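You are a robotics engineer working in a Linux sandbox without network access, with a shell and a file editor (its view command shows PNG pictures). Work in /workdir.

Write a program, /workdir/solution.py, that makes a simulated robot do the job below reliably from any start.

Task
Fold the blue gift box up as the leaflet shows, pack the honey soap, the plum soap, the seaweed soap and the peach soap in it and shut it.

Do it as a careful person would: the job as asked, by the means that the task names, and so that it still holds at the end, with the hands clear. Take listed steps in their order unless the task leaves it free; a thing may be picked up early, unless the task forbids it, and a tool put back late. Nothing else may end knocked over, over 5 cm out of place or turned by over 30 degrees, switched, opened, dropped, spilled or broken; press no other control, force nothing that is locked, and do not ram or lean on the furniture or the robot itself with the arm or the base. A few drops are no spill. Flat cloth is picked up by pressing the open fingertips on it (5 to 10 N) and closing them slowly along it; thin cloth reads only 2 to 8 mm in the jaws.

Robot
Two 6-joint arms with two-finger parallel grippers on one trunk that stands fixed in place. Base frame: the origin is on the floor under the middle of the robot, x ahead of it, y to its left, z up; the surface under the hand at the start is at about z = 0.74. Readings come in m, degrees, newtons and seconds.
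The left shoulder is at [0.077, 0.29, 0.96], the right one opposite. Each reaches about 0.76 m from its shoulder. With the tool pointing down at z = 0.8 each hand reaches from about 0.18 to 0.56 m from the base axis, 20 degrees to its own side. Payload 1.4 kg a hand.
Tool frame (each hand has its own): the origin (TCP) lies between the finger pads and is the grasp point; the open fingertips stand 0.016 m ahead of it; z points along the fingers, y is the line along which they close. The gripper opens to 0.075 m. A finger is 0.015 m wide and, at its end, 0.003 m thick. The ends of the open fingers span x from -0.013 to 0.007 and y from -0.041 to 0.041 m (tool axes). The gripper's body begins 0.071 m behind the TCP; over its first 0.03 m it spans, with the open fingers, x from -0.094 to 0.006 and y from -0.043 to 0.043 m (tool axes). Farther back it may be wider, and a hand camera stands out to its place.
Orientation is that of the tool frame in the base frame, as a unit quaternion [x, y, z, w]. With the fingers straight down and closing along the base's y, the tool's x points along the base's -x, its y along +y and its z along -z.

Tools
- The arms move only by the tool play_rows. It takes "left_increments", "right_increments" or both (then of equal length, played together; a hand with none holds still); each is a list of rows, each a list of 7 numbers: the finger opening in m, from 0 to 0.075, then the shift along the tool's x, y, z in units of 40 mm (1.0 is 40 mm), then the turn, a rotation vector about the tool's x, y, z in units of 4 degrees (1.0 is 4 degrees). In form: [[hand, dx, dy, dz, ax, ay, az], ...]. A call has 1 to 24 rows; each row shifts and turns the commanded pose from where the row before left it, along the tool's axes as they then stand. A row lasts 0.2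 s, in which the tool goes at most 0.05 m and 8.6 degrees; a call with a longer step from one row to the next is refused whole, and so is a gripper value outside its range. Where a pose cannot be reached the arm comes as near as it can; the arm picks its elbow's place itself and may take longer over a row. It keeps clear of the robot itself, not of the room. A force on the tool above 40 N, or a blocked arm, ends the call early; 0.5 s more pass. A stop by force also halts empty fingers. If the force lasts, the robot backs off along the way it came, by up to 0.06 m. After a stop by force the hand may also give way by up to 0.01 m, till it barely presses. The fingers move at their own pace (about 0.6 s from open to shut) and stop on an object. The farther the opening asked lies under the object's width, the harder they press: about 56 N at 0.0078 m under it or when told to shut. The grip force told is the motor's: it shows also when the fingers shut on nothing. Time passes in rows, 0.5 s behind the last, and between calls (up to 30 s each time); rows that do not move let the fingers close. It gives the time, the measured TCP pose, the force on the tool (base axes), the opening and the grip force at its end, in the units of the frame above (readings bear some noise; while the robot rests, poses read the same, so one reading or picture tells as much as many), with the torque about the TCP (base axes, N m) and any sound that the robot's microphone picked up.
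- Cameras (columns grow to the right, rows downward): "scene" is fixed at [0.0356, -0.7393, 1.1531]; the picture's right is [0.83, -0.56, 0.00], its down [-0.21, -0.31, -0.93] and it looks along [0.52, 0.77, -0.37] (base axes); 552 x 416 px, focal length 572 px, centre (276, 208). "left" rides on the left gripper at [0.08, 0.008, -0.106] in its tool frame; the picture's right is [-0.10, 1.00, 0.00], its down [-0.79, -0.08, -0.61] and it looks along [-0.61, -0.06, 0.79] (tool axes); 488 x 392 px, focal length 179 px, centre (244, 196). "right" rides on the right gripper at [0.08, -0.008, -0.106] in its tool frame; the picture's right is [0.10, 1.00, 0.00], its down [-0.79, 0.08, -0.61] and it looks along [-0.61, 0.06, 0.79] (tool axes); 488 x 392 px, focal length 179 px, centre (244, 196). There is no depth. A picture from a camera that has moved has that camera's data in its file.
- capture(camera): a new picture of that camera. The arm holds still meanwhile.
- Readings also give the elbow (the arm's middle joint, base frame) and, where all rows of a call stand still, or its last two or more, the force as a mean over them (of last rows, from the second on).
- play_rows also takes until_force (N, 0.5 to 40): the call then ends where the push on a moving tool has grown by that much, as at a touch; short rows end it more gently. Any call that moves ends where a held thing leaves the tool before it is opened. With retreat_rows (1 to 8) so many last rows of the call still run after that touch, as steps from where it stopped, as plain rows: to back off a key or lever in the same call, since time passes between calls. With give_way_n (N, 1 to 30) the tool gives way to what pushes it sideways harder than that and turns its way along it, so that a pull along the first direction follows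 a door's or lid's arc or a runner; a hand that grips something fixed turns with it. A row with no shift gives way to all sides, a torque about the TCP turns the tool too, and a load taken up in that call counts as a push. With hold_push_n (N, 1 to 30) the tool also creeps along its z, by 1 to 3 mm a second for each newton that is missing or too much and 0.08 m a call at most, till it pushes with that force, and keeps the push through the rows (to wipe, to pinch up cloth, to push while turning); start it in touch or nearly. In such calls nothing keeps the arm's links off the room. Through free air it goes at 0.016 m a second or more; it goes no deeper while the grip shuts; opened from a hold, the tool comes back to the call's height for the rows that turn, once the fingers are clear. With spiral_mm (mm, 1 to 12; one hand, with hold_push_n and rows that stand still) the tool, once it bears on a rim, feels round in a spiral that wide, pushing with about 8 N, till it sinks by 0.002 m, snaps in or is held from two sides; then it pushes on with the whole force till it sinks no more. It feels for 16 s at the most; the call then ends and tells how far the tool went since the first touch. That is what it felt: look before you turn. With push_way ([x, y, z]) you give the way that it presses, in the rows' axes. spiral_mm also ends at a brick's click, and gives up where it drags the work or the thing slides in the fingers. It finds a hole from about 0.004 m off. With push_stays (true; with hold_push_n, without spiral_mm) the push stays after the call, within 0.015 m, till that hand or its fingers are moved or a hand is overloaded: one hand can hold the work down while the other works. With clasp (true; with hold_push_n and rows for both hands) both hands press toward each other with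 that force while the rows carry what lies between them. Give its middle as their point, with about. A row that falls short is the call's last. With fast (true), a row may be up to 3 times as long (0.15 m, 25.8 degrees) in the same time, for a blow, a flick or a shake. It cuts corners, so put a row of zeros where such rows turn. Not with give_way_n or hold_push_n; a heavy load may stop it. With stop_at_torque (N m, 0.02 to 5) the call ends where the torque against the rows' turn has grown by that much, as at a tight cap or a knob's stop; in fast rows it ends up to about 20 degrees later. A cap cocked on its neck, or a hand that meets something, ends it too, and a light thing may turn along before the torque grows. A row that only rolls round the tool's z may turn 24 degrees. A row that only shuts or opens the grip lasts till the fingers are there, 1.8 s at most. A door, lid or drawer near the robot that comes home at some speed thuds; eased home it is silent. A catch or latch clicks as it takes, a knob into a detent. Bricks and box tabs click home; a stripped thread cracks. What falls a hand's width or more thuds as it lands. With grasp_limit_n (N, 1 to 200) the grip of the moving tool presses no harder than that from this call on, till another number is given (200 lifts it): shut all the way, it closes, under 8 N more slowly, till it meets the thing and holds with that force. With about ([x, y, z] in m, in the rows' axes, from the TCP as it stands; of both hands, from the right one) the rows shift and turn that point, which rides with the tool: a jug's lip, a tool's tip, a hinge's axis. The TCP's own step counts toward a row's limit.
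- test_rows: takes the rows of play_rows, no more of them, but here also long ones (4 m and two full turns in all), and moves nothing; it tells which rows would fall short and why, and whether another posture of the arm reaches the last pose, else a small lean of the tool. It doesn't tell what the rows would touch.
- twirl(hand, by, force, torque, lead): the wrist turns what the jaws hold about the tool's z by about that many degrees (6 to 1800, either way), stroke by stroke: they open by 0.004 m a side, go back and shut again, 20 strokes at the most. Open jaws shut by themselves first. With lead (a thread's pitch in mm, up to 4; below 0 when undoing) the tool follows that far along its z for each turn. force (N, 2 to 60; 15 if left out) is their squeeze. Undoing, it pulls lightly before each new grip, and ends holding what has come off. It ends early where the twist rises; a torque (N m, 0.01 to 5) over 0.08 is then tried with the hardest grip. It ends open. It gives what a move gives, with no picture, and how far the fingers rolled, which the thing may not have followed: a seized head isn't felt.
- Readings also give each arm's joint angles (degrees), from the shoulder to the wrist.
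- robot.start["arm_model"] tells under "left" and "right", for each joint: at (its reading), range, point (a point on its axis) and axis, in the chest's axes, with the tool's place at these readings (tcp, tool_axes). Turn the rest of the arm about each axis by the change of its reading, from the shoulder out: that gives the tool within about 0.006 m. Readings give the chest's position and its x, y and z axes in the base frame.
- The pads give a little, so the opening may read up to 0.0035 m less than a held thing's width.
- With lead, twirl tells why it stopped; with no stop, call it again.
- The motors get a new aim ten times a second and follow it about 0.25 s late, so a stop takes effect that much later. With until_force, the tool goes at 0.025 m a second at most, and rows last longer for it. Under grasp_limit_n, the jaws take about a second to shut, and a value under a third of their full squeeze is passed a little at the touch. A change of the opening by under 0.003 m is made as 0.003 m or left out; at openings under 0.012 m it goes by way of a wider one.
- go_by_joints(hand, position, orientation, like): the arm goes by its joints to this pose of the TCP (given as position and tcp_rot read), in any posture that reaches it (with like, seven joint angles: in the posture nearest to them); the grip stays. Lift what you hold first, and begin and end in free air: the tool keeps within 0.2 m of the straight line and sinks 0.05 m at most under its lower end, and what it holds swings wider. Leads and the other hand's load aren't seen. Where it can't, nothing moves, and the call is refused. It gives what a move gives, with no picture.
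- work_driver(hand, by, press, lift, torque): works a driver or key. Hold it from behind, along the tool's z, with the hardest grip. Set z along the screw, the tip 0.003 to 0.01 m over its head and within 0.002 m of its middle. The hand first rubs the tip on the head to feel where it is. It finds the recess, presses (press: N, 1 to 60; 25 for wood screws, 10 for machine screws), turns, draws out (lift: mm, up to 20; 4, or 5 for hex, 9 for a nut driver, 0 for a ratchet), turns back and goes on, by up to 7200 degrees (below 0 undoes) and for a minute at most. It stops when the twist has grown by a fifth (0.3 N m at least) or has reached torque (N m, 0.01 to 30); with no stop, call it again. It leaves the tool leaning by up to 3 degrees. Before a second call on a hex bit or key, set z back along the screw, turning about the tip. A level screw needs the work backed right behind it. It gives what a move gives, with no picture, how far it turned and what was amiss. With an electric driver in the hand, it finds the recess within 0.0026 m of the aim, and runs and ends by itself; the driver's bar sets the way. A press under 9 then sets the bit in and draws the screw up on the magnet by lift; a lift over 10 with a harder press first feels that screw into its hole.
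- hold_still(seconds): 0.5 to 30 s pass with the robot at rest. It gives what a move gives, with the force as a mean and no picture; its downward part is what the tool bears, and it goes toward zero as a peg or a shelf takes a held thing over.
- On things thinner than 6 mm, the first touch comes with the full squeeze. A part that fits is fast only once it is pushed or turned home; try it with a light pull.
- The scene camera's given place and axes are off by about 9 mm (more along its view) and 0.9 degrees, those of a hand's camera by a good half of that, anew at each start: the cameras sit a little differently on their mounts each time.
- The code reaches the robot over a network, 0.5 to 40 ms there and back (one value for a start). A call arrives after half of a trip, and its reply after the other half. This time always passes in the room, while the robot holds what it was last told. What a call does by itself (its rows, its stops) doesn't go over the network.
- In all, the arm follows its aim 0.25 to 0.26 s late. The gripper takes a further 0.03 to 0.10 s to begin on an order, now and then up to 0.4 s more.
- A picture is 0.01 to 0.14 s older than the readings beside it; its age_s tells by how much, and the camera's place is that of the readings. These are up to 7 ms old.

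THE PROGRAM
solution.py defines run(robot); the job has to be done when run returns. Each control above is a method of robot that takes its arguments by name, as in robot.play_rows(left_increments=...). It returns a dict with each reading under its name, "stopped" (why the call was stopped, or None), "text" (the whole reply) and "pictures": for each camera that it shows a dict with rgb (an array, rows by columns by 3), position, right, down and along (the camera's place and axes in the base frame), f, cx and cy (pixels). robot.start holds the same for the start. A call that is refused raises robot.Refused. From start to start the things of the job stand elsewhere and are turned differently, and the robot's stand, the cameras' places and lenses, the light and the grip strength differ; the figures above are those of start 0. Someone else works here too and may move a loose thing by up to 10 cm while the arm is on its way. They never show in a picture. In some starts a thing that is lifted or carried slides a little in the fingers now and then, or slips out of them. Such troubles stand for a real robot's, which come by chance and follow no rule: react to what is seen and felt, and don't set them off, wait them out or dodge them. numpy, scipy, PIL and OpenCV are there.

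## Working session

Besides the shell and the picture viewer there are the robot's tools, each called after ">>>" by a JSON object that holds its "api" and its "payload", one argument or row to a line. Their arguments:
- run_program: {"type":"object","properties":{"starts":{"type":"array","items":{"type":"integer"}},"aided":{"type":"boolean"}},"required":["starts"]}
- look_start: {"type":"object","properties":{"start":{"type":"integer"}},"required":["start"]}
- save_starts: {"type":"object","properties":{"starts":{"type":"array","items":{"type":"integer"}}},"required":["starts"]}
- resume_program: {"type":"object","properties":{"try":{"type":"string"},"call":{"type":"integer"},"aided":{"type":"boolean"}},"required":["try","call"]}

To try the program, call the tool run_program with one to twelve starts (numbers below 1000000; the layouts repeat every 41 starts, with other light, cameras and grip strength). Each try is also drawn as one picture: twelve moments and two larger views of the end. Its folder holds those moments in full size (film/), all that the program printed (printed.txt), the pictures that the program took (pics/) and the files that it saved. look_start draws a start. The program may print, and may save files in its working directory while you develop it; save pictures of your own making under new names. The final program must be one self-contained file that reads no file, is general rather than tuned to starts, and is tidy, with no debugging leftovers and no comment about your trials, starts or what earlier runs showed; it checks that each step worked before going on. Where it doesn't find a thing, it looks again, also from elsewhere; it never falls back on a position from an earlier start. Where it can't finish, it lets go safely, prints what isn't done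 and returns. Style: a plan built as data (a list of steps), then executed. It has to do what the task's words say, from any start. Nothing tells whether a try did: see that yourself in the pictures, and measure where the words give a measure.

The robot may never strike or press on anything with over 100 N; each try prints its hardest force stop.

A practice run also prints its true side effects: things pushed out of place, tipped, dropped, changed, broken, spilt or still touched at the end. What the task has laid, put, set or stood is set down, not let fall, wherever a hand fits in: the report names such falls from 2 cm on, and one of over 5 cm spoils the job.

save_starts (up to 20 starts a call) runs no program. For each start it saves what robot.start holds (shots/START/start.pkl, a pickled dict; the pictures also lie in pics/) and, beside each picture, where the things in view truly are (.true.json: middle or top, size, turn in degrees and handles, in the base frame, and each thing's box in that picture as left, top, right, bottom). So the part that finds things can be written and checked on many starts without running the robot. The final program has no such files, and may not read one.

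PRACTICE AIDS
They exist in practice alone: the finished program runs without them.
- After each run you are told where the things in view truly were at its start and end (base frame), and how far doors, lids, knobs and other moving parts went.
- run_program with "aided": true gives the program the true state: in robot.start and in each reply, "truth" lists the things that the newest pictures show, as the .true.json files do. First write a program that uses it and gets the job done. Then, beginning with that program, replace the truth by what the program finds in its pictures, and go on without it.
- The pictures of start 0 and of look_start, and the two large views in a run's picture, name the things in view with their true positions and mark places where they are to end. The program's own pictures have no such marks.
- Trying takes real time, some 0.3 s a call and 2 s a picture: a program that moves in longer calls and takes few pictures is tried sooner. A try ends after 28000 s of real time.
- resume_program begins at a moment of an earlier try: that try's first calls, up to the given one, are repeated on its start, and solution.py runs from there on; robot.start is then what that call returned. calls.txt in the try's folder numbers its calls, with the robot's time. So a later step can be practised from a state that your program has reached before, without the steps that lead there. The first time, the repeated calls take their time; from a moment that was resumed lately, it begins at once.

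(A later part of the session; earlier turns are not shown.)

```bash
cd /workdir && dev/S 093
```

```text
== 093_start1 3x2: 4:ri26 5:li26 6:rw42 7:B22,L1,rw42 8x2:F42 9:B59,L-15,F42,rw40 10x2: 11:F91,lfe-37,rfe-38,B57 13:F92,L-16,rfe95 14:B38,L-14,rbe88 17:F89,L-14,lfe91 18:B37,L-13,lbe90 19:B94,L-18,lbe102 21:L-19,rw-7 22:ro92,rt19,ri110 24:cc 27:lo89,lt15,li107 30:cc 33:[0,64,11],0.0,0 34:[,0,-64,11],0.0,0 35:[-1,21,11],4.0,0
    19:lbe102/90 19:TILT1 20:lbe101/90 21:lbe101/90 22:lbe102/91 27:li107/125 27:lbe101/89 29:li108/125 29:lbe101/90 
    36:FAILED Trouble('the right hand cannot reach [ 0.585 -0.486  0.85 ]') [('pack', 1361), ('set_aside', 911)] 
    36:END #405 lt=86 li=93 lo=90 F=89 ro=90 rt=87 ri=92 rw=-7 L=-17 [[0.404, -0.008, 0.75], -90.0, 0] 
    36:FAILED Trouble('the right hand cannot reach [ 0.553 -0.592  0.833]') [('pack', 1361), ('set_aside', 911)] 
    36:END #427 lt=86 li=93 lo=90 ro=90 rt=87 ri=92 rw=-7 L=-17 T=-1 [[0.404, -0.008, 0.75], -90.0, 0] 
    36:FAILED Trouble('the right hand cannot reach [ 0.625 -0.576  0.823]') [('pack', 1361), ('set_aside', 911)] 
    36:END #449 lt=86 li=93 lo=90 ro=90 rt=87 ri=92 rw=-7 L=-17 T=-1 [[0.404, -0.008, 0.75], -90.0, 0] 
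    36:FAILED Trouble('the right hand cannot reach [ 0.581 -0.521  0.848]') [('pack', 1361), ('set_aside', 911)] 
    36:END #471 lt=86 li=93 lo=90 ro=90 rt=87 ri=92 rw=-7 L=-17 T=-1 [[0.404, -0.008, 0.75], -90.0, 0] 
    36:GAVE UP pack the peach soap
== 093_start10 3x2: 4:ri27 5:li23 6:rw42 7:B22,L-1,rw42 8x2:F42 9:B60,L-15,F42,rw42 10x2: 11:F89,lfe-32,rfe-36,B58 13:F89,L-16,rfe92 14:B42,L-14,rbe87 17:F89,L-12,lfe93 18:B40,L-13,lbe93 19:B93,L-17,lbe89 21:L-18,rw-14 22:ro92,rt19,ri112 24:cc 27:lo88,lt13,li105 30:cc 33:[2,63,11],0.0,0 34:[,2,-62,11],-1.0,0 35:[0,22,11],1.0,0 36:[,1,-21,11],-1.0,0 38x2:L-10,T3 39:L-12,lw96 41x2:L-5,T0 42:L-10,rw84 43:L-4,T85 46:L35,T114 47:L90,T88
    9:163 the left forearm leant on something, up to 5 N 27:li105/119 29:li106/122 
    47:DONE all t779 #524
== 093_start12 3x3: 4:ri27 5:li26 6x2:rw39 7:B20,L1,rw39 8x2:F42 9:B68,L-14,F41,rw40 10x4: 11:F90,lfe-34,rfe-40,B67 13:F90,L-16,rfe95 14:B46,L-15,rbe88 17:F90,L-10,lfe93 18:B38,L-10,lbe89 19:B94,L-17,lbe91 21:L-19,rw-9 22:ro91,rt15,ri108 24:cc 27:lo86,lt19,li110 30:cc 33:[3,62,11],0.0,0 34:[,0,-58,11],-2.0,0 35:[0,21,11],1.0,0 36:[,0,-16,11],0.0,0 38x2:L-8,T3 39:L-10,lw91 41x2:L-11,T5 42:L-13,rw87 43:L-3,T83 46:L34,T114 47:L89,T91
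    9:195 the left forearm leant on something, up to 7 N 9:196 the left forearm leant on something, up to 6 N 9:197 the left forearm leant on something, up to 5 N 9:198 the left forearm leant on something, up to 5 N 9:199 the left forearm leant on something, up to 5 N 27:lt19/9 27:li110/122 29:lt21/7 29:li112/124 
    47:DONE all t827 #562
== 093_start2 3x3: 4:ri27 5:li25 6:rw45 7:B20,L3,rw43 8x2:F43 9:B65,L-15,F43,rw45 10x2: 11:F90,lfe-37,rfe-36,B64 13:F90,L-15,rfe93 14:B41,L-14,rbe99 17:F89,L-13,lfe94 18:B38,L-13,lbe88 19:B92,L-15,lbe90 21:L-18,rw-11 22:ro91,rt16,ri108 24:cc 27:lo88,lt16,li109 30:cc 33:[1,61,11],0.0,0 34:[,4,-59,11],0.0,0 35:[2,20,11],1.0,0 36:[,1,-21,11],-1.0,0 38x2:L-6,T-3 39:L-9,lw82 41x2:L-7,T3 42:L-10,rw96 43:L-5,T88 46:L35,T113 47:L90,T87
    9:167 the left forearm leant on something, up to 6 N 9:168 the left forearm leant on something, up to 5 N 14:rbe99/89 19:TILT1 27:li109/121 29:li109/124 
    47:DONE all t790 #529
== 093_start21 3x2: 4:ri26 5:li25 6:rw40 7:B19,L2,rw40 8x2:F43 9:B59,L-14,F43,rw41 10x4: 11:F91,lfe-38,rfe-38,B55 13:F90,L-14,rfe95 14:B38,L-14,rbe98 17:F90,L-12,lfe93 18:B37,L-11,lbe88 19:B92,L-15,lbe89 21:L-16,rw-21 22:ro90,rt16,ri108 24:cc 27:lo87,lt17,li107 30:cc 33:[-2,65,11],1.0,0 34:[,1,-57,11],0.0,0 35:[0,22,11],1.0,0 36:[,2,-20,11],0.0,0 38x2:L-10,T-2 39:L-13,lw83 41x2:L-6,T-2 42:L-9,rw95 43:L-6,T84 46x2:L37,T114 47:L88,T95
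    27:li107/122 29:li108/125 29:lt18/6 39:T-2/10 
    47:DONE all t821 #564
== 093_start26 3x20: 4:ri25 5:li25 6:rw43 7:B18,L5,rw43 8x2:F40 9:B67,L-13,F42,rw43 10x7: 11:F89,lfe-38,rfe-34,B65 13:F90,L-13,rfe92 14:B47,L-13,rbe97 17:F89,L-11,lfe92 18:B42,L-11,lbe89 19:B92,L-15,lbe90 21:L-17,rw-8 22:ro87,rt17,ri108 24:cc 27:lo90,lt18,li110 30:cc 33:[3,60,11],1.0,0 34:[,1,-63,11],0.0,0 35:[3,21,11],1.0,0 36:[,1,-20,11],-1.0,0 38x2:L-12,T1 39:L-10,lw83 41x2:L-8,T2 42:L-11,rw97 43:L-2,T81 46:L34,T111 47:L91,T89
    9:269 the left forearm leant on something, up to 6 N 9:270 the left forearm leant on something, up to 6 N 9:271 the left forearm leant on something, up to 5 N 9:272 the left forearm leant on something, up to 5 N 9:273 the left forearm leant on something, up to 5 N 22:ri108/119 27:li110/124 29:lt18/7 29:li110/124 
    47:DONE all t895 #653
== 093_start4 3x4: 4x2:ri25 5:li22 6x2:rw39 7:B20,L2,rw38 8x2:F42 9:B68,L-12,F43,rw39 10x3: 11:F90,lfe-39,rfe-37,B68 13:F88,L-12,rfe90 14:B36,L-11,rbe94 17:F90,L-10,lfe95 18:B36,L-10,lbe87 19:B92,L-14,lbe94 21:L-15,rw-13 22:ro92,rt17,ri108 24:cc 27:lo88,lt17,li107 25:L-11,lo91,lt18,li108 25:L-11,lo91,lt18,li108 25:L-11,lo91,lt18,li108
    9:187 the left forearm leant on something, up to 7 N 9:188 the left forearm leant on something, up to 6 N 9:189 the left forearm leant on something, up to 5 N 9:190 the left forearm leant on something, up to 5 N 9:191 the left forearm leant on something, up to 5 N 27:li107/117 29:lt18/5 29:lo91/51 29:TILT3 
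    30:FAILED Trouble('the left wall is not doubled between the fingers') [] 
    30:END #341 F=90 rw=-11 B=91 lfe=117 L=-15 lt=6 lo=59 li=110 lbe=119 [[0.408, -0.026, 0.764], -88.0, 7] 25:lt18/2 25:lo91/50 25:li108/63 25:q0.00 25:TILT80 
    25:FAILED Trouble('the box is not where it was expected') [('review', 1566), ('logged_look', 1691)] 
    25:END #360 ro=90 F=90 B=90 L=-13 lt=2 lo=50 li=63 lbe=87 [[0.284, 0.21, 0.805], -165.0, 80] 
    25:END #376 ro=90 F=90 B=90 L=-13 lt=2 lo=50 li=63 lbe=87 [[0.284, 0.21, 0.805], -165.0, 80] 
    25:END #392 ro=90 F=90 B=90 L=-13 lt=2 lo=50 li=63 lbe=87 [[0.284, 0.21, 0.805], -165.0, 80] 
    25:GAVE UP roll and lock the left wall
== 093_start5 3x3: 4:ri23 5:li30 6:rw40 7:B22,L-0,rw40 8x2:F41 9:B58,L-14,F42,rw40 11:F89,lfe-36,rfe-38,B58 13:F89,L-14,rfe92 14:B39,L-12,rbe86 17:F87,L-11,lfe93 18:B38,L-11,lbe89 19:B92,L-14,lbe91 21:L-15,rw-9 22:ro94,rt15,ri106 24:cc 27:lo86,lt16,li107 30:cc 33:[-1,63,11],0.0,0 34:[-3,-63,11],-1.0,0 35:[-2,16,11],0.0,0 36:[-2,-23,11],0.0,0 38x2:L-7,T-0 39:L-14,lw91 41x2:L-8,T1 42:L-11,rw85 43:L-6,T87 46x2:L37,T110 47:L88,T92
    27:li107/121 29:lt17/6 29:li108/126 38:lt86/96 39:lt86/96 39:T-0/10 41:lt86/96 43:lt86/96 46:lt86/96 47:lt86/96 
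    47:DONE all t806 #535
== 093_start8 3x2: 4:ri27 5:li24 6:rw45 7:B19,L4,rw44 8x2:F42 9:B67,L-13,F42,rw85 10x3: 11:F89,lfe-37,rfe-36,B65 13:F89,L-13,rfe90 14:B41,L-11,rbe97 17:F90,L-11,lfe97 18:B47,L-11,lbe88 19:B92,L-14,lbe96 21:L-15,rw-9 22:ro92,rt18,ri111 24:cc 27:lo91,lt17,li110 30:cc 33:[2,54,11],0.0,0 34:[,3,-59,11],-1.0,0 35:[-1,19,19],0.0,33 36:[,1,-64,29],-1.0,0 38x2:L-7,T-1 39:L-9,lw81 41x2:L-6,T0 42:L-11,rw100 43:L-2,T82 46:L37,T115 47:L89,T88
    9:163 the left forearm leant on something, up to 7 N 9:164 the left forearm leant on something, up to 7 N 9:rw85/44 10:rw85/44 11:rw88/44 13:rw88/44 19:rw80/57 19:TILT2 20:rw79/57 20:TILT1 21:TILT1 29:li109/124 42:rw100/90 
    47:DONE all t776 #527
== 093_start9 3x2: 4:ri25 5:li29 6:rw40 7:B21,L0,rw41 8x2:F41 9:B63,L-14,F42,rw40 10x2: 11:F90,lfe-37,rfe-37,B61 13:F90,L-15,rfe94 14:B37,L-13,rbe97 17:F89,L-12,lfe92 18:B34,L-11,lbe88 19:B91,L-13,lbe92 21:L-17,rw-15 22:ro91,rt15,ri108 24:cc 27:lo86,lt16,li107 30:cc 33:[1,60,11],0.0,0 34:[-2,-59,11],0.0,0 35:[-2,21,11],0.0,0 36:[,2,-16,11],0.0,0 38x2:L-9,T2 39:L-10,lw86 41x2:L-9,T-2 42:L-10,rw85 43:L-3,T84 37:L-3,T84,lw91,rw85 37:L-3,T84,lw91,rw85 37:L-3,T84,lw91,rw85
    9:178 the left forearm leant on something, up to 5 N 9:179 the left forearm leant on something, up to 5 N 27:li107/123 29:lt18/7 29:li109/124 30:324 stops so far: 1, the hardest at 40 N 30:324 stopped in row 5 (left hand): the force on the tool passed its limit at 40 N (the 30:325 stops so far: 1, the hardest at 40 N 30:326 stops so far: 1, the hardest at 40 N 30:327 stops so far: 2, the hardest at 40 N 30:327 stopped in row 6 (left hand): the force on the tool passed its limit at 40 N (the 30:328 stops so far: 2, the hardest at 40 N 30:329 stops so far: 2, the hardest at 40 N 30:330 stops so far: 2, the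 hardest at 40 N 30:331 stops so far: 2, the hardest at 40 N 31:332 stops so far: 2, the hardest at 40 N 31:333 stops so far: 2, the hardest at 40 N 31:334 stops so far: 2, the hardest at 40 N 33:338 stops so far: 2, the hardest at 40 N 33:340 stops so far: 2, the hardest at 40 N 33:342 stops so far: 2, the hardest at 40 N 33:344 stops so far: 2, the hardest at 40 N 33:346 stops so far: 2, the hardest at 40 N 33:347 stops so far: 2, the hardest at 40 N 33:348 stops so far: 2, the hardest at 40 N 33:349 stops so far: 2, the hardest at 40 N 33:350 stops so far: 2, the hardest at 40 N 33:354 stops so far: 2, the hardest at 40 N 33:355 stops so far: 2, the hardest at 40 N 33:356 stops so far: 2, the hardest at 40 N 33:357 stops so far: 2, the hardest at 40 N 33:359 stops so far: 2, the hardest at 40 N 34:360 stops so far: 2, the hardest at 40 N 34:362 stops so far: 2, the hardest at 40 N 34:364 stops so far: 2, the hardest at 40 N 34:366 stops so far: 2, the hardest at 40 N 34:368 stops so far: 2, the hardest at 40 N 34:369 stops so far: 2, the hardest at 40 N 34:370 stops so far: 2, the hardest at 40 N 34:371 stops so far: 2, the hardest at 40 N 34:372 stops so far: 2, the hardest at 40 N 34:376 stops so far: 2, the hardest at 40 N 34:377 stops so far: 2, the hardest at 40 N 34:378 stops so far: 2, the hardest at 40 N 34:379 stops so far: 2, the hardest at 40 N 34:381 stops so far: 2, the hardest at 40 N 35:382 stops so far: 2, the hardest at 40 N 35:384 stops so far: 2, the hardest at 40 N 35:386 stops so far: 2, the hardest at 40 N 35:388 stops so far: 2, the hardest at 40 N 35:390 stops so far: 2, the hardest at 40 N 35:391 stops so far: 2, the hardest at 40 N 35:392 stops so far: 2, the hardest at 40 N 35:393 stops so far: 2, the hardest at 40 N 35:394 stops so far: 2,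 the hardest at 40 N 35:398 stops so far: 2, the hardest at 40 N 35:399 stops so far: 2, the hardest at 40 N 35:400 stops so far: 2, the hardest at 40 N 35:401 stops so far: 2, the hardest at 40 N 35:403 stops so far: 2, the hardest at 40 N 36:404 stops so far: 2, the hardest at 40 N 36:406 stops so far: 2, the hardest at 40 N 36:408 stops so far: 2, the hardest at 40 N 36:410 stops so far: 2, the hardest at 40 N 36:412 stops so far: 2, the hardest at 40 N 36:413 stops so far: 2, the hardest at 40 N 36:414 stops so far: 2, the hardest at 40 N 36:415 stops so far: 2, the hardest at 40 N 36:416 stops so far: 2, the hardest at 40 N 36:420 stops so far: 2, the hardest at 40 N 36:421 stops so far: 2, the hardest at 40 N 36:422 stops so far: 2, the hardest at 40 N 36:423 stops so far: 2, the hardest at 40 N 36:425 stops so far: 2, the hardest at 40 N 38:426 stops so far: 2, the hardest at 40 N 38:430 stops so far: 2, the hardest at 40 N 38:431 stops so far: 2, the hardest at 40 N 38:432 stops so far: 2, the hardest at 40 N 38:433 stops so far: 2, the hardest at 40 N 39:437 stops so far: 2, the hardest at 40 N 39:438 stops so far: 2, the hardest at 40 N 39:439 stops so far: 2, the hardest at 40 N 39:440 stops so far: 2, the hardest at 40 N 39:441 stops so far: 2, the hardest at 40 N 40:445 stops so far: 2, the hardest at 40 N 40:446 stops so far: 2, the hardest at 40 N 40:447 stops so far: 2, the hardest at 40 N 41:448 stops so far: 2, the hardest at 40 N 41:452 stops so far: 2, the hardest at 40 N 41:453 stops so far: 2, the hardest at 40 N 41:454 stops so far: 2, the hardest at 40 N 41:455 stops so far: 2, the hardest at 40 N 42:459 stops so far: 2, the hardest at 40 N 42:460 stops so far: 2, the hardest at 40 N 42:461 stops so far: 2, the hardest at 40 N 42:462 stops so far: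 2, the hardest at 40 N 42:463 stops so far: 2, the hardest at 40 N 43:467 stops so far: 2, the hardest at 40 N 43:468 stops so far: 2, the hardest at 40 N 43:L-3/54 43:T84/9 43:q0.00 43:TILT7 
    43:FAILED Trouble('the box is not where it was expected') [('fold_tuck', 1483), ('logged_look', 1691)] 
    43:END #474 rfe=90 F=90 ro=90 rt=90 ri=90 B=91 lo=90 lt=93 li=86 lw=88 rw=90 L=54 T=9 [[0.472, -0.006, 0.759], -96.0, 7] 43:475 stops so far: 2, the hardest at 40 N 43:476 stops so far: 2, the hardest at 40 N 43:477 stops so far: 2, the hardest at 40 N 43:478 stops so far: 2, the hardest at 40 N 43:479 stops so far: 2, the hardest at 40 N 43:480 stops so far: 2, the hardest at 40 N 43:481 stops so far: 2, the hardest at 40 N 43:482 stops so far: 2, the hardest at 40 N 43:483 stops so far: 2, the hardest at 40 N 43:484 stops so far: 2, the hardest at 40 N 37:L-3/28 37:T84/1 37:q0.00 
    37:FAILED Trouble('the box is not where it was expected') [('review', 1566), ('logged_look', 1691)] 
    37:END #490 ro=90 rt=90 ri=90 lo=90 lt=93 li=86 lw=88 rw=90 L=28 T=1 [[0.479, -0.005, 0.75], -89.0, 0] 37:491 stops so far: 2, the hardest at 40 N 37:492 stops so far: 2, the hardest at 40 N 37:493 stops so far: 2, the hardest at 40 N 37:494 stops so far: 2, the hardest at 40 N 37:495 stops so far: 2, the hardest at 40 N 37:496 stops so far: 2, the hardest at 40 N 37:497 stops so far: 2, the hardest at 40 N 37:498 stops so far: 2, the hardest at 40 N 37:499 stops so far: 2, the hardest at 40 N 37:500 stops so far: 2, the hardest at 40 N 
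    37:END #506 ro=90 rt=90 ri=90 lo=90 lt=93 li=86 lw=88 rw=90 L=28 T=1 [[0.479, -0.005, 0.75], -89.0, 0] 37:507 stops so far: 2, the hardest at 40 N 37:508 stops so far: 2, the hardest at 40 N 37:509 stops so far: 2, the hardest at 40 N 37:510 stops so far: 2, the hardest at 40 N 37:511 stops so far: 2, the hardest at 40 N 37:512 stops so far: 2, the hardest at 40 N 37:513 stops so far: 2, the hardest at 40 N 37:514 stops so far: 2, the hardest at 40 N 37:515 stops so far: 2, the hardest at 40 N 37:516 stops so far: 2, the hardest at 40 N 
    37:END #522 ro=90 rt=90 ri=90 lo=90 lt=93 li=86 lw=88 rw=90 L=28 T=1 [[0.479, -0.005, 0.75], -89.0, 0] 37:523 stops so far: 2, the hardest at 40 N 37:524 stops so far: 2, the hardest at 40 N 37:525 stops so far: 2, the hardest at 40 N 37:526 stops so far: 2, the hardest at 40 N 37:527 stops so far: 2, the hardest at 40 N 37:528 stops so far: 2, the hardest at 40 N 37:529 stops so far: 2, the hardest at 40 N 37:530 stops so far: 2, the hardest at 40 N 37:531 stops so far: 2, the hardest at 40 N 37:532 stops so far: 2, the hardest at 40 N 
    37:GAVE UP fold the wings and the tuck, and shut the lid
```

```bash
cd /workdir; wc -l dev/*.py; cat dev/S; cat dev/devtail.py
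```

```text
    15 dev/a_cal.py
    18 dev/a_cal2.py
    23 dev/a_cal3.py
   266 dev/core.py
     9 dev/des.py
   120 dev/devtail.py
    93 dev/dry.py
    29 dev/e1.py
    57 dev/fitcoll.py
    32 dev/h0.py
    11 dev/hist.py
    34 dev/kin.py
    68 dev/lib0.py
   121 dev/lib1.py
    14 dev/mk.py
    48 dev/model.py
    37 dev/opt.py
    20 dev/rect.py
     5 dev/rect2.py
    25 dev/sheet.py
   945 dev/steps.py
   504 dev/steps_v1.py
   842 dev/steps_v2.py
    11 dev/t1.py
    32 dev/t2.py
    40 dev/t3.py
    26 dev/t4.py
    13 dev/t5.py
    18 dev/top.py
    23 dev/v0.py
    75 dev/vis0.py
   366 dev/vision.py
    40 dev/vl.py
    22 dev/x_cal.py
    25 dev/x_pry.py
    12 dev/x_t.py
  4039 total
#!/usr/bin/env python
"""S run: one compact line of key results per try, then its anomalies"""
import sys,glob,re
for d in sorted(glob.glob('/workdir/runs/%s*'%sys.argv[1])):
    L=open(d+'/log.txt').read().split('\n'); out=[]; odd=[]; k=0
    for l in L:
        if l.startswith('STEP'): k=int(l.split()[1]); out.append([k,0,''])
        elif l.startswith('  L#'):
            out[-1][1]+=1; t=l.split(' q')[1].split(' !'); out[-1][2]=','.join(t[0].split()[1:]).replace('=','')
            for b in t[1:]:
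                n,v=b.split()[0],b.split()[1].split('/')
                if abs(float(v[0])-float(v[1]))>9: odd.append('%d:%s'%(k,b.replace(' ','')))
            if float(t[0][:4])<.72: odd.append('%d:q%s'%(k,t[0][:4]))
            if 'TILT' in l: odd.append('%d:TILT%s'%(k,l.split('TILT ')[1].split()[0]))
        elif 'NOTE' in l and 'click' not in l and 'held thing' not in l: odd.append('%d:%s'%(k,l.strip()[5:90]))
        elif 'NOTE' in l and 'click' in l: out[-1][2]+='c'*l.count('click')
        elif l.startswith('  soap'): out[-1][2]=re.sub(r'\s+',',',l[7:].replace('.]',']').replace('. ',' ').replace('[ ','['))
        elif l.startswith(('FAILED','DONE','  END','GAVE','While')): odd.append('\n    %d:%s'%(k,l.strip()[:230]))
    print('==',d.split('/')[-1],' '.join('%d%s:%s'%(k,'x%d'%n if n>1 else '',v) for k,n,v in out if (v or n>1)))
    print('   ',' '.join(dict.fromkeys(odd)))


# ---------------------------------------------------------------- development only
import builtins, zlib, pickle, base64, traceback, sys, time
np.set_printoptions(precision=4, suppress=True, linewidth=200)
_LOG = open('log.txt', 'w')
def print(*a, **k): builtins.print(*a, file=_LOG, flush=True)
def fold_name(k): return k.replace(' wall top', ' top').replace(' wall', '').replace('lid wing', 'wing').replace('lid tuck', 'tuck').replace('tuck flap', 'tuck')
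def short(k): return {'back': 'B', 'front': 'F', 'lid': 'L', 'tuck': 'T'}.get(k) or ''.join(w[0] for w in k.split())
class Proxy:
    def __init__(s, r, n): s._r = r; s.n = n; s.start = r.start; s.Refused = r.Refused; s.T = {}; s.note(r.start)
    def note(s, rep):
        for t in rep.get('truth', []) or []: s.T[fold_name(t['name'].replace('blue gift ', '').replace('box ', ''))] = {**t, 'n': s.n}
        for l in rep['text'].split('\n'):
            if not l.startswith(('t:', 'left_', 'right_', 'chest', 'taken', 'left joints allow', 'right joints allow', 'every row')): print('   NOTE', s.n, l[:150])
    def __getattr__(s, k):
        def call(**a):
            rep = getattr(s._r, k)(**a); s.n += 1; s.note(rep); return rep
        return call
def truth_folds(r, fresh=3): return {k: t['now'] for k, t in r.T.items() if 'now' in t and t['n'] > r.n - fresh}
def plain(o):
    if isinstance(o, Way): return ('Way', plain(vars(o)))
    if isinstance(o, dict): return {k: plain(v) for k, v in o.items()}
    if isinstance(o, np.ndarray): return ('arr', o.tolist())
    if isinstance(o, (list, tuple)): return (type(o).__name__, [plain(v) for v in o])
    if isinstance(o, np.generic): return o.item()
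    return o
def unplain(o):
    if isinstance(o, dict): return {k: unplain(v) for k, v in o.items()}
    if isinstance(o, tuple): return Way(**unplain(o[1])) if o[0] == 'Way' else np.array(o[1]) if o[0] == 'arr' else {'list': list, 'tuple': tuple}[o[0]](unplain(v) for v in o[1])
    return o
def push_of(self, hand):
    """The force of the tool, from how far its joints trail their aim."""
    arm, q = self.arm[hand], self.joints(hand)
    a, A, points, axes = arm.forward(q)
    (p, R), (told_p, told_R) = self.reading(hand), self.told[hand]
    lag = np.radians(arm.inverse(a + told_p - p, told_R @ R.T @ A, q)[0] - q)
    weight = vec(1, 1, 1, 4, 4, 4)
    levers = np.cross(axes, a + A @ self.way[hand].at - points)
    return np.linalg.lstsq(levers * weight[:, None], weight * JOINT_STIFFNESS * lag, rcond=None)[0]
def caller():
    f = sys._getframe(2)
    while f.f_code.co_name in ('move', 'arc', 'clicked', '<genexpr>', 'pinch', 'logged_move', 'logged_look'): f = f.f_back
    return '%s:%d' % (f.f_code.co_name, f.f_lineno)
def readings(rep): return {a: b for a, b in rep.items() if a not in ('pictures', 'truth', 'arm_model', 'text')}
def instrument(job, r):
    rig, move, look, view = job.rig, job.rig.move, job.look, job.view; rec = dict(views={}, looks=[], model=r.start['arm_model'])
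    def save(): pickle.dump(plain(rec), open('looks.pkl', 'wb'))
    def logged_move(ways, **k):
        n = max(len(w) if isinstance(w, list) else 1 for w in ways.values())
        if job.k in WATCH and SPLIT and n > 1 and not all(isinstance(w, list) and w[0] is w[-1] for w in ways.values()):
            for i in range(n): logged_move({h: w[min(i, len(w) - 1)] if isinstance(w, list) else w for h, w in ways.items()}, **k)
            return
        try: move(ways, **k)
        finally:
            who, seen = caller(), ''
            if job.k in WATCH and r.T:
                old = rec.get('old', {}); cams = (CAM or 'scene').split(','); [r.capture(camera=c) for c in cams]; b = r.T['box']
                seen = ' '.join('%s=%.1f' % (short(a), v) for a, v in truth_folds(r, len(cams)).items() if abs(v - old.get(a, 0)) > 0.7) + ' box %s %s %s' % (b['centre'][:2], b['yaw'] + 90, b['tilt'] or ''); rec['old'] = {**old, **{a: v for a, v in truth_folds(r, len(cams)).items() if abs(v - old.get(a, 0)) > 0.7}}
            print('  m#%d' % r.n, who, *['%s %s e%s F%s g%.1f/%.1f' % (h[0], (job.local(rig.way[h].p) * 1000).round().astype(int), ((rig.point(h) - rig.way[h].p) * 1000).round().astype(int), push_of(rig, h).round().astype(int), rig.opening(h) * 1000, rig.last[h + '_gripper_force']) for h in ways], seen)
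    def logged_view(camera):
        v = view(camera); pic = rig.last['pictures'][camera]; cv2.imwrite('v%d.png' % r.n, pic['rgb'][..., ::-1], [cv2.IMWRITE_PNG_COMPRESSION, 1])
        rec['views'][r.n] = dict(camera=camera, last=readings(rig.last), pic={k: x for k, x in pic.items() if k != 'rgb'}, errors=dict(job.sight.errors), T=dict(r.T), k=job.k); return v
    def logged_look(folds=(), **k):
        S = job.sight; before = S.box.copy(); t0 = time.process_time(); views = None
        try: views = look(folds, **k); return views
        finally:
            T = truth_folds(r); rec['looks'].append(dict(n=r.n, k=job.k, who=caller(), before=before, after=S.box.copy(), folds=dict(folds), options=k, truth=T, box=r.T.get('box'))); save()
            bad = {a: v for a, v in T.items() if a in FOLDS and abs(S[a] - v) > 5}; e = ''
            if r.T:
                b = r.T['box']; d = S.box[:3] - (*b['centre'][:2], b['yaw'] + 90); d[2] = wrap(d[2]); e = '%s%s' % ((d * (1000, 1000, 1)).round(1), ' TILT %s' % b['tilt'] if b['tilt'] else '')
            c = S.support(views).sum(1) if views else (1, 0)
            print('  L#%d t%.0f' % (r.n, rig.last['t']), caller(), '(%.0f %.0f %.1f)' % (*S.box[:2] * 1000, wrap(S.box[2])), e, 'q%.2f/%d' % (c[1] / max(c[0], 1), c[0]), *['%s=%.0f' % (short(a), S[a]) for a in dict(folds)], *['!%s %.0f/%.0f' % (short(a), S[a], v) for a, v in bad.items()])
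            if HELP:
                for a, v in bad.items():
                    if abs(S[a] - v) > 9: S[a] = v
    rig.move, job.look, job.view = logged_move, logged_look, logged_view
    return save
def run(robot):
    st = min(map(unplain, pickle.loads(zlib.decompress(base64.b64decode(STATE)))), key=lambda st: abs(st['last']['t'] - robot.start['t']) + 100 * sum(np.linalg.norm(vec(*st['last'][h + '_position']) - robot.start[h + '_position']) for h in HANDS)) if STATE else None
    r = Proxy(robot, st['n'] if st else 0)
    if st: r.start = {**st['last'], 'arm_model': st['model'], 'pictures': {}}; r.T = st['T']
    job = Job(r); g = job.rig; states = {}; first = 0
    if st:
        g.told, g.way, g.q = st['rig']; g.wanted = {h: (*g.told[h], g.way[h]) for h in HANDS}; vars(job).update(st['job']); vars(job.sight).update(st['sight']); first = st['k'] if FIRST is None else FIRST
        for h in HANDS: g.arm[h].errors = job.sight.errors[h][6:]
    save = instrument(job, r)
    class Stop(BaseException): pass
    skipping = [first > 0]
    def wrapped(k, action, again=False):
        def call(job, *args):
            if skipping[0] and k < first: return
            skipping[0] = False; job.k = k
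            if not again and k not in states:
                states[k] = plain(dict(n=r.n, k=k, last={**readings(g.last), 'text': ''}, model=r.start['arm_model'], T=r.T, rig=(g.told, g.way, g.q), sight=vars(job.sight), job={a: b for a, b in vars(job).items() if a not in ('rig', 'sight', 'look', 'view')}))
                pickle.dump(states, open('states.pkl', 'wb')); save()
            if k >= STOP: raise Stop
            print('STEP', k, '+' * again + action.__name__, *args, '#%d' % r.n)
            try: action(job, *args)
            except Exception as e:
                print('FAILED', repr(e), ''.join(traceback.format_exc().splitlines(True)[1:-1]) if not isinstance(e, Trouble) else [(f.name, f.lineno) for f in traceback.extract_tb(e.__traceback__)[1:-1]][:2])
                if not isinstance(e, Trouble): raise Stop
                if r.T or not RETRY:
                    for c in CAMERAS: job.view(c)
                    print('  END #%d' % r.n, ' '.join('%s=%.0f' % (short(a), v) for a, v in truth_folds(r).items() if abs(v) > 1), r.T and [r.T['box'][a] for a in ('centre', 'yaw', 'tilt')]); save()
                if RETRY: raise
                raise Stop
            if k in FORCE: FORCE.remove(k); raise Trouble('forced')
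            if action is survey: print('  far %.3f' % job.far, *[job.sight.errors[h][6:].round(1) for h in HANDS])
            if action is pack and r.T:
                t, b = r.T[args[0] + ' soap'], r.T['box']; print('  soap', ((vec(*t['centre']) - vec(*b['centre'][:2], BOARD)) @ rz(b['yaw'] + 90) * 1000).round(), wrap(2 * (t['yaw'] - b['yaw'] - 90)) / 2, t['tilt'])
        return call
    k = 0
    try:
        for step in PLAN:
            dev = Step(step.name, [(wrapped(k + i, a[0]), *a[1:]) for i, a in enumerate(step.actions)], [(wrapped(k, a[0], True), *a[1:]) for a in step.again]); k += len(step.actions)
            if not carry_out(job, dev): print('GAVE UP', step.name); break
        else: print('DONE all t%.0f #%d' % (g.last['t'], r.n))
    except Stop: print('DONE', job.k, 't%.0f' % g.last['t'])
    save()
```

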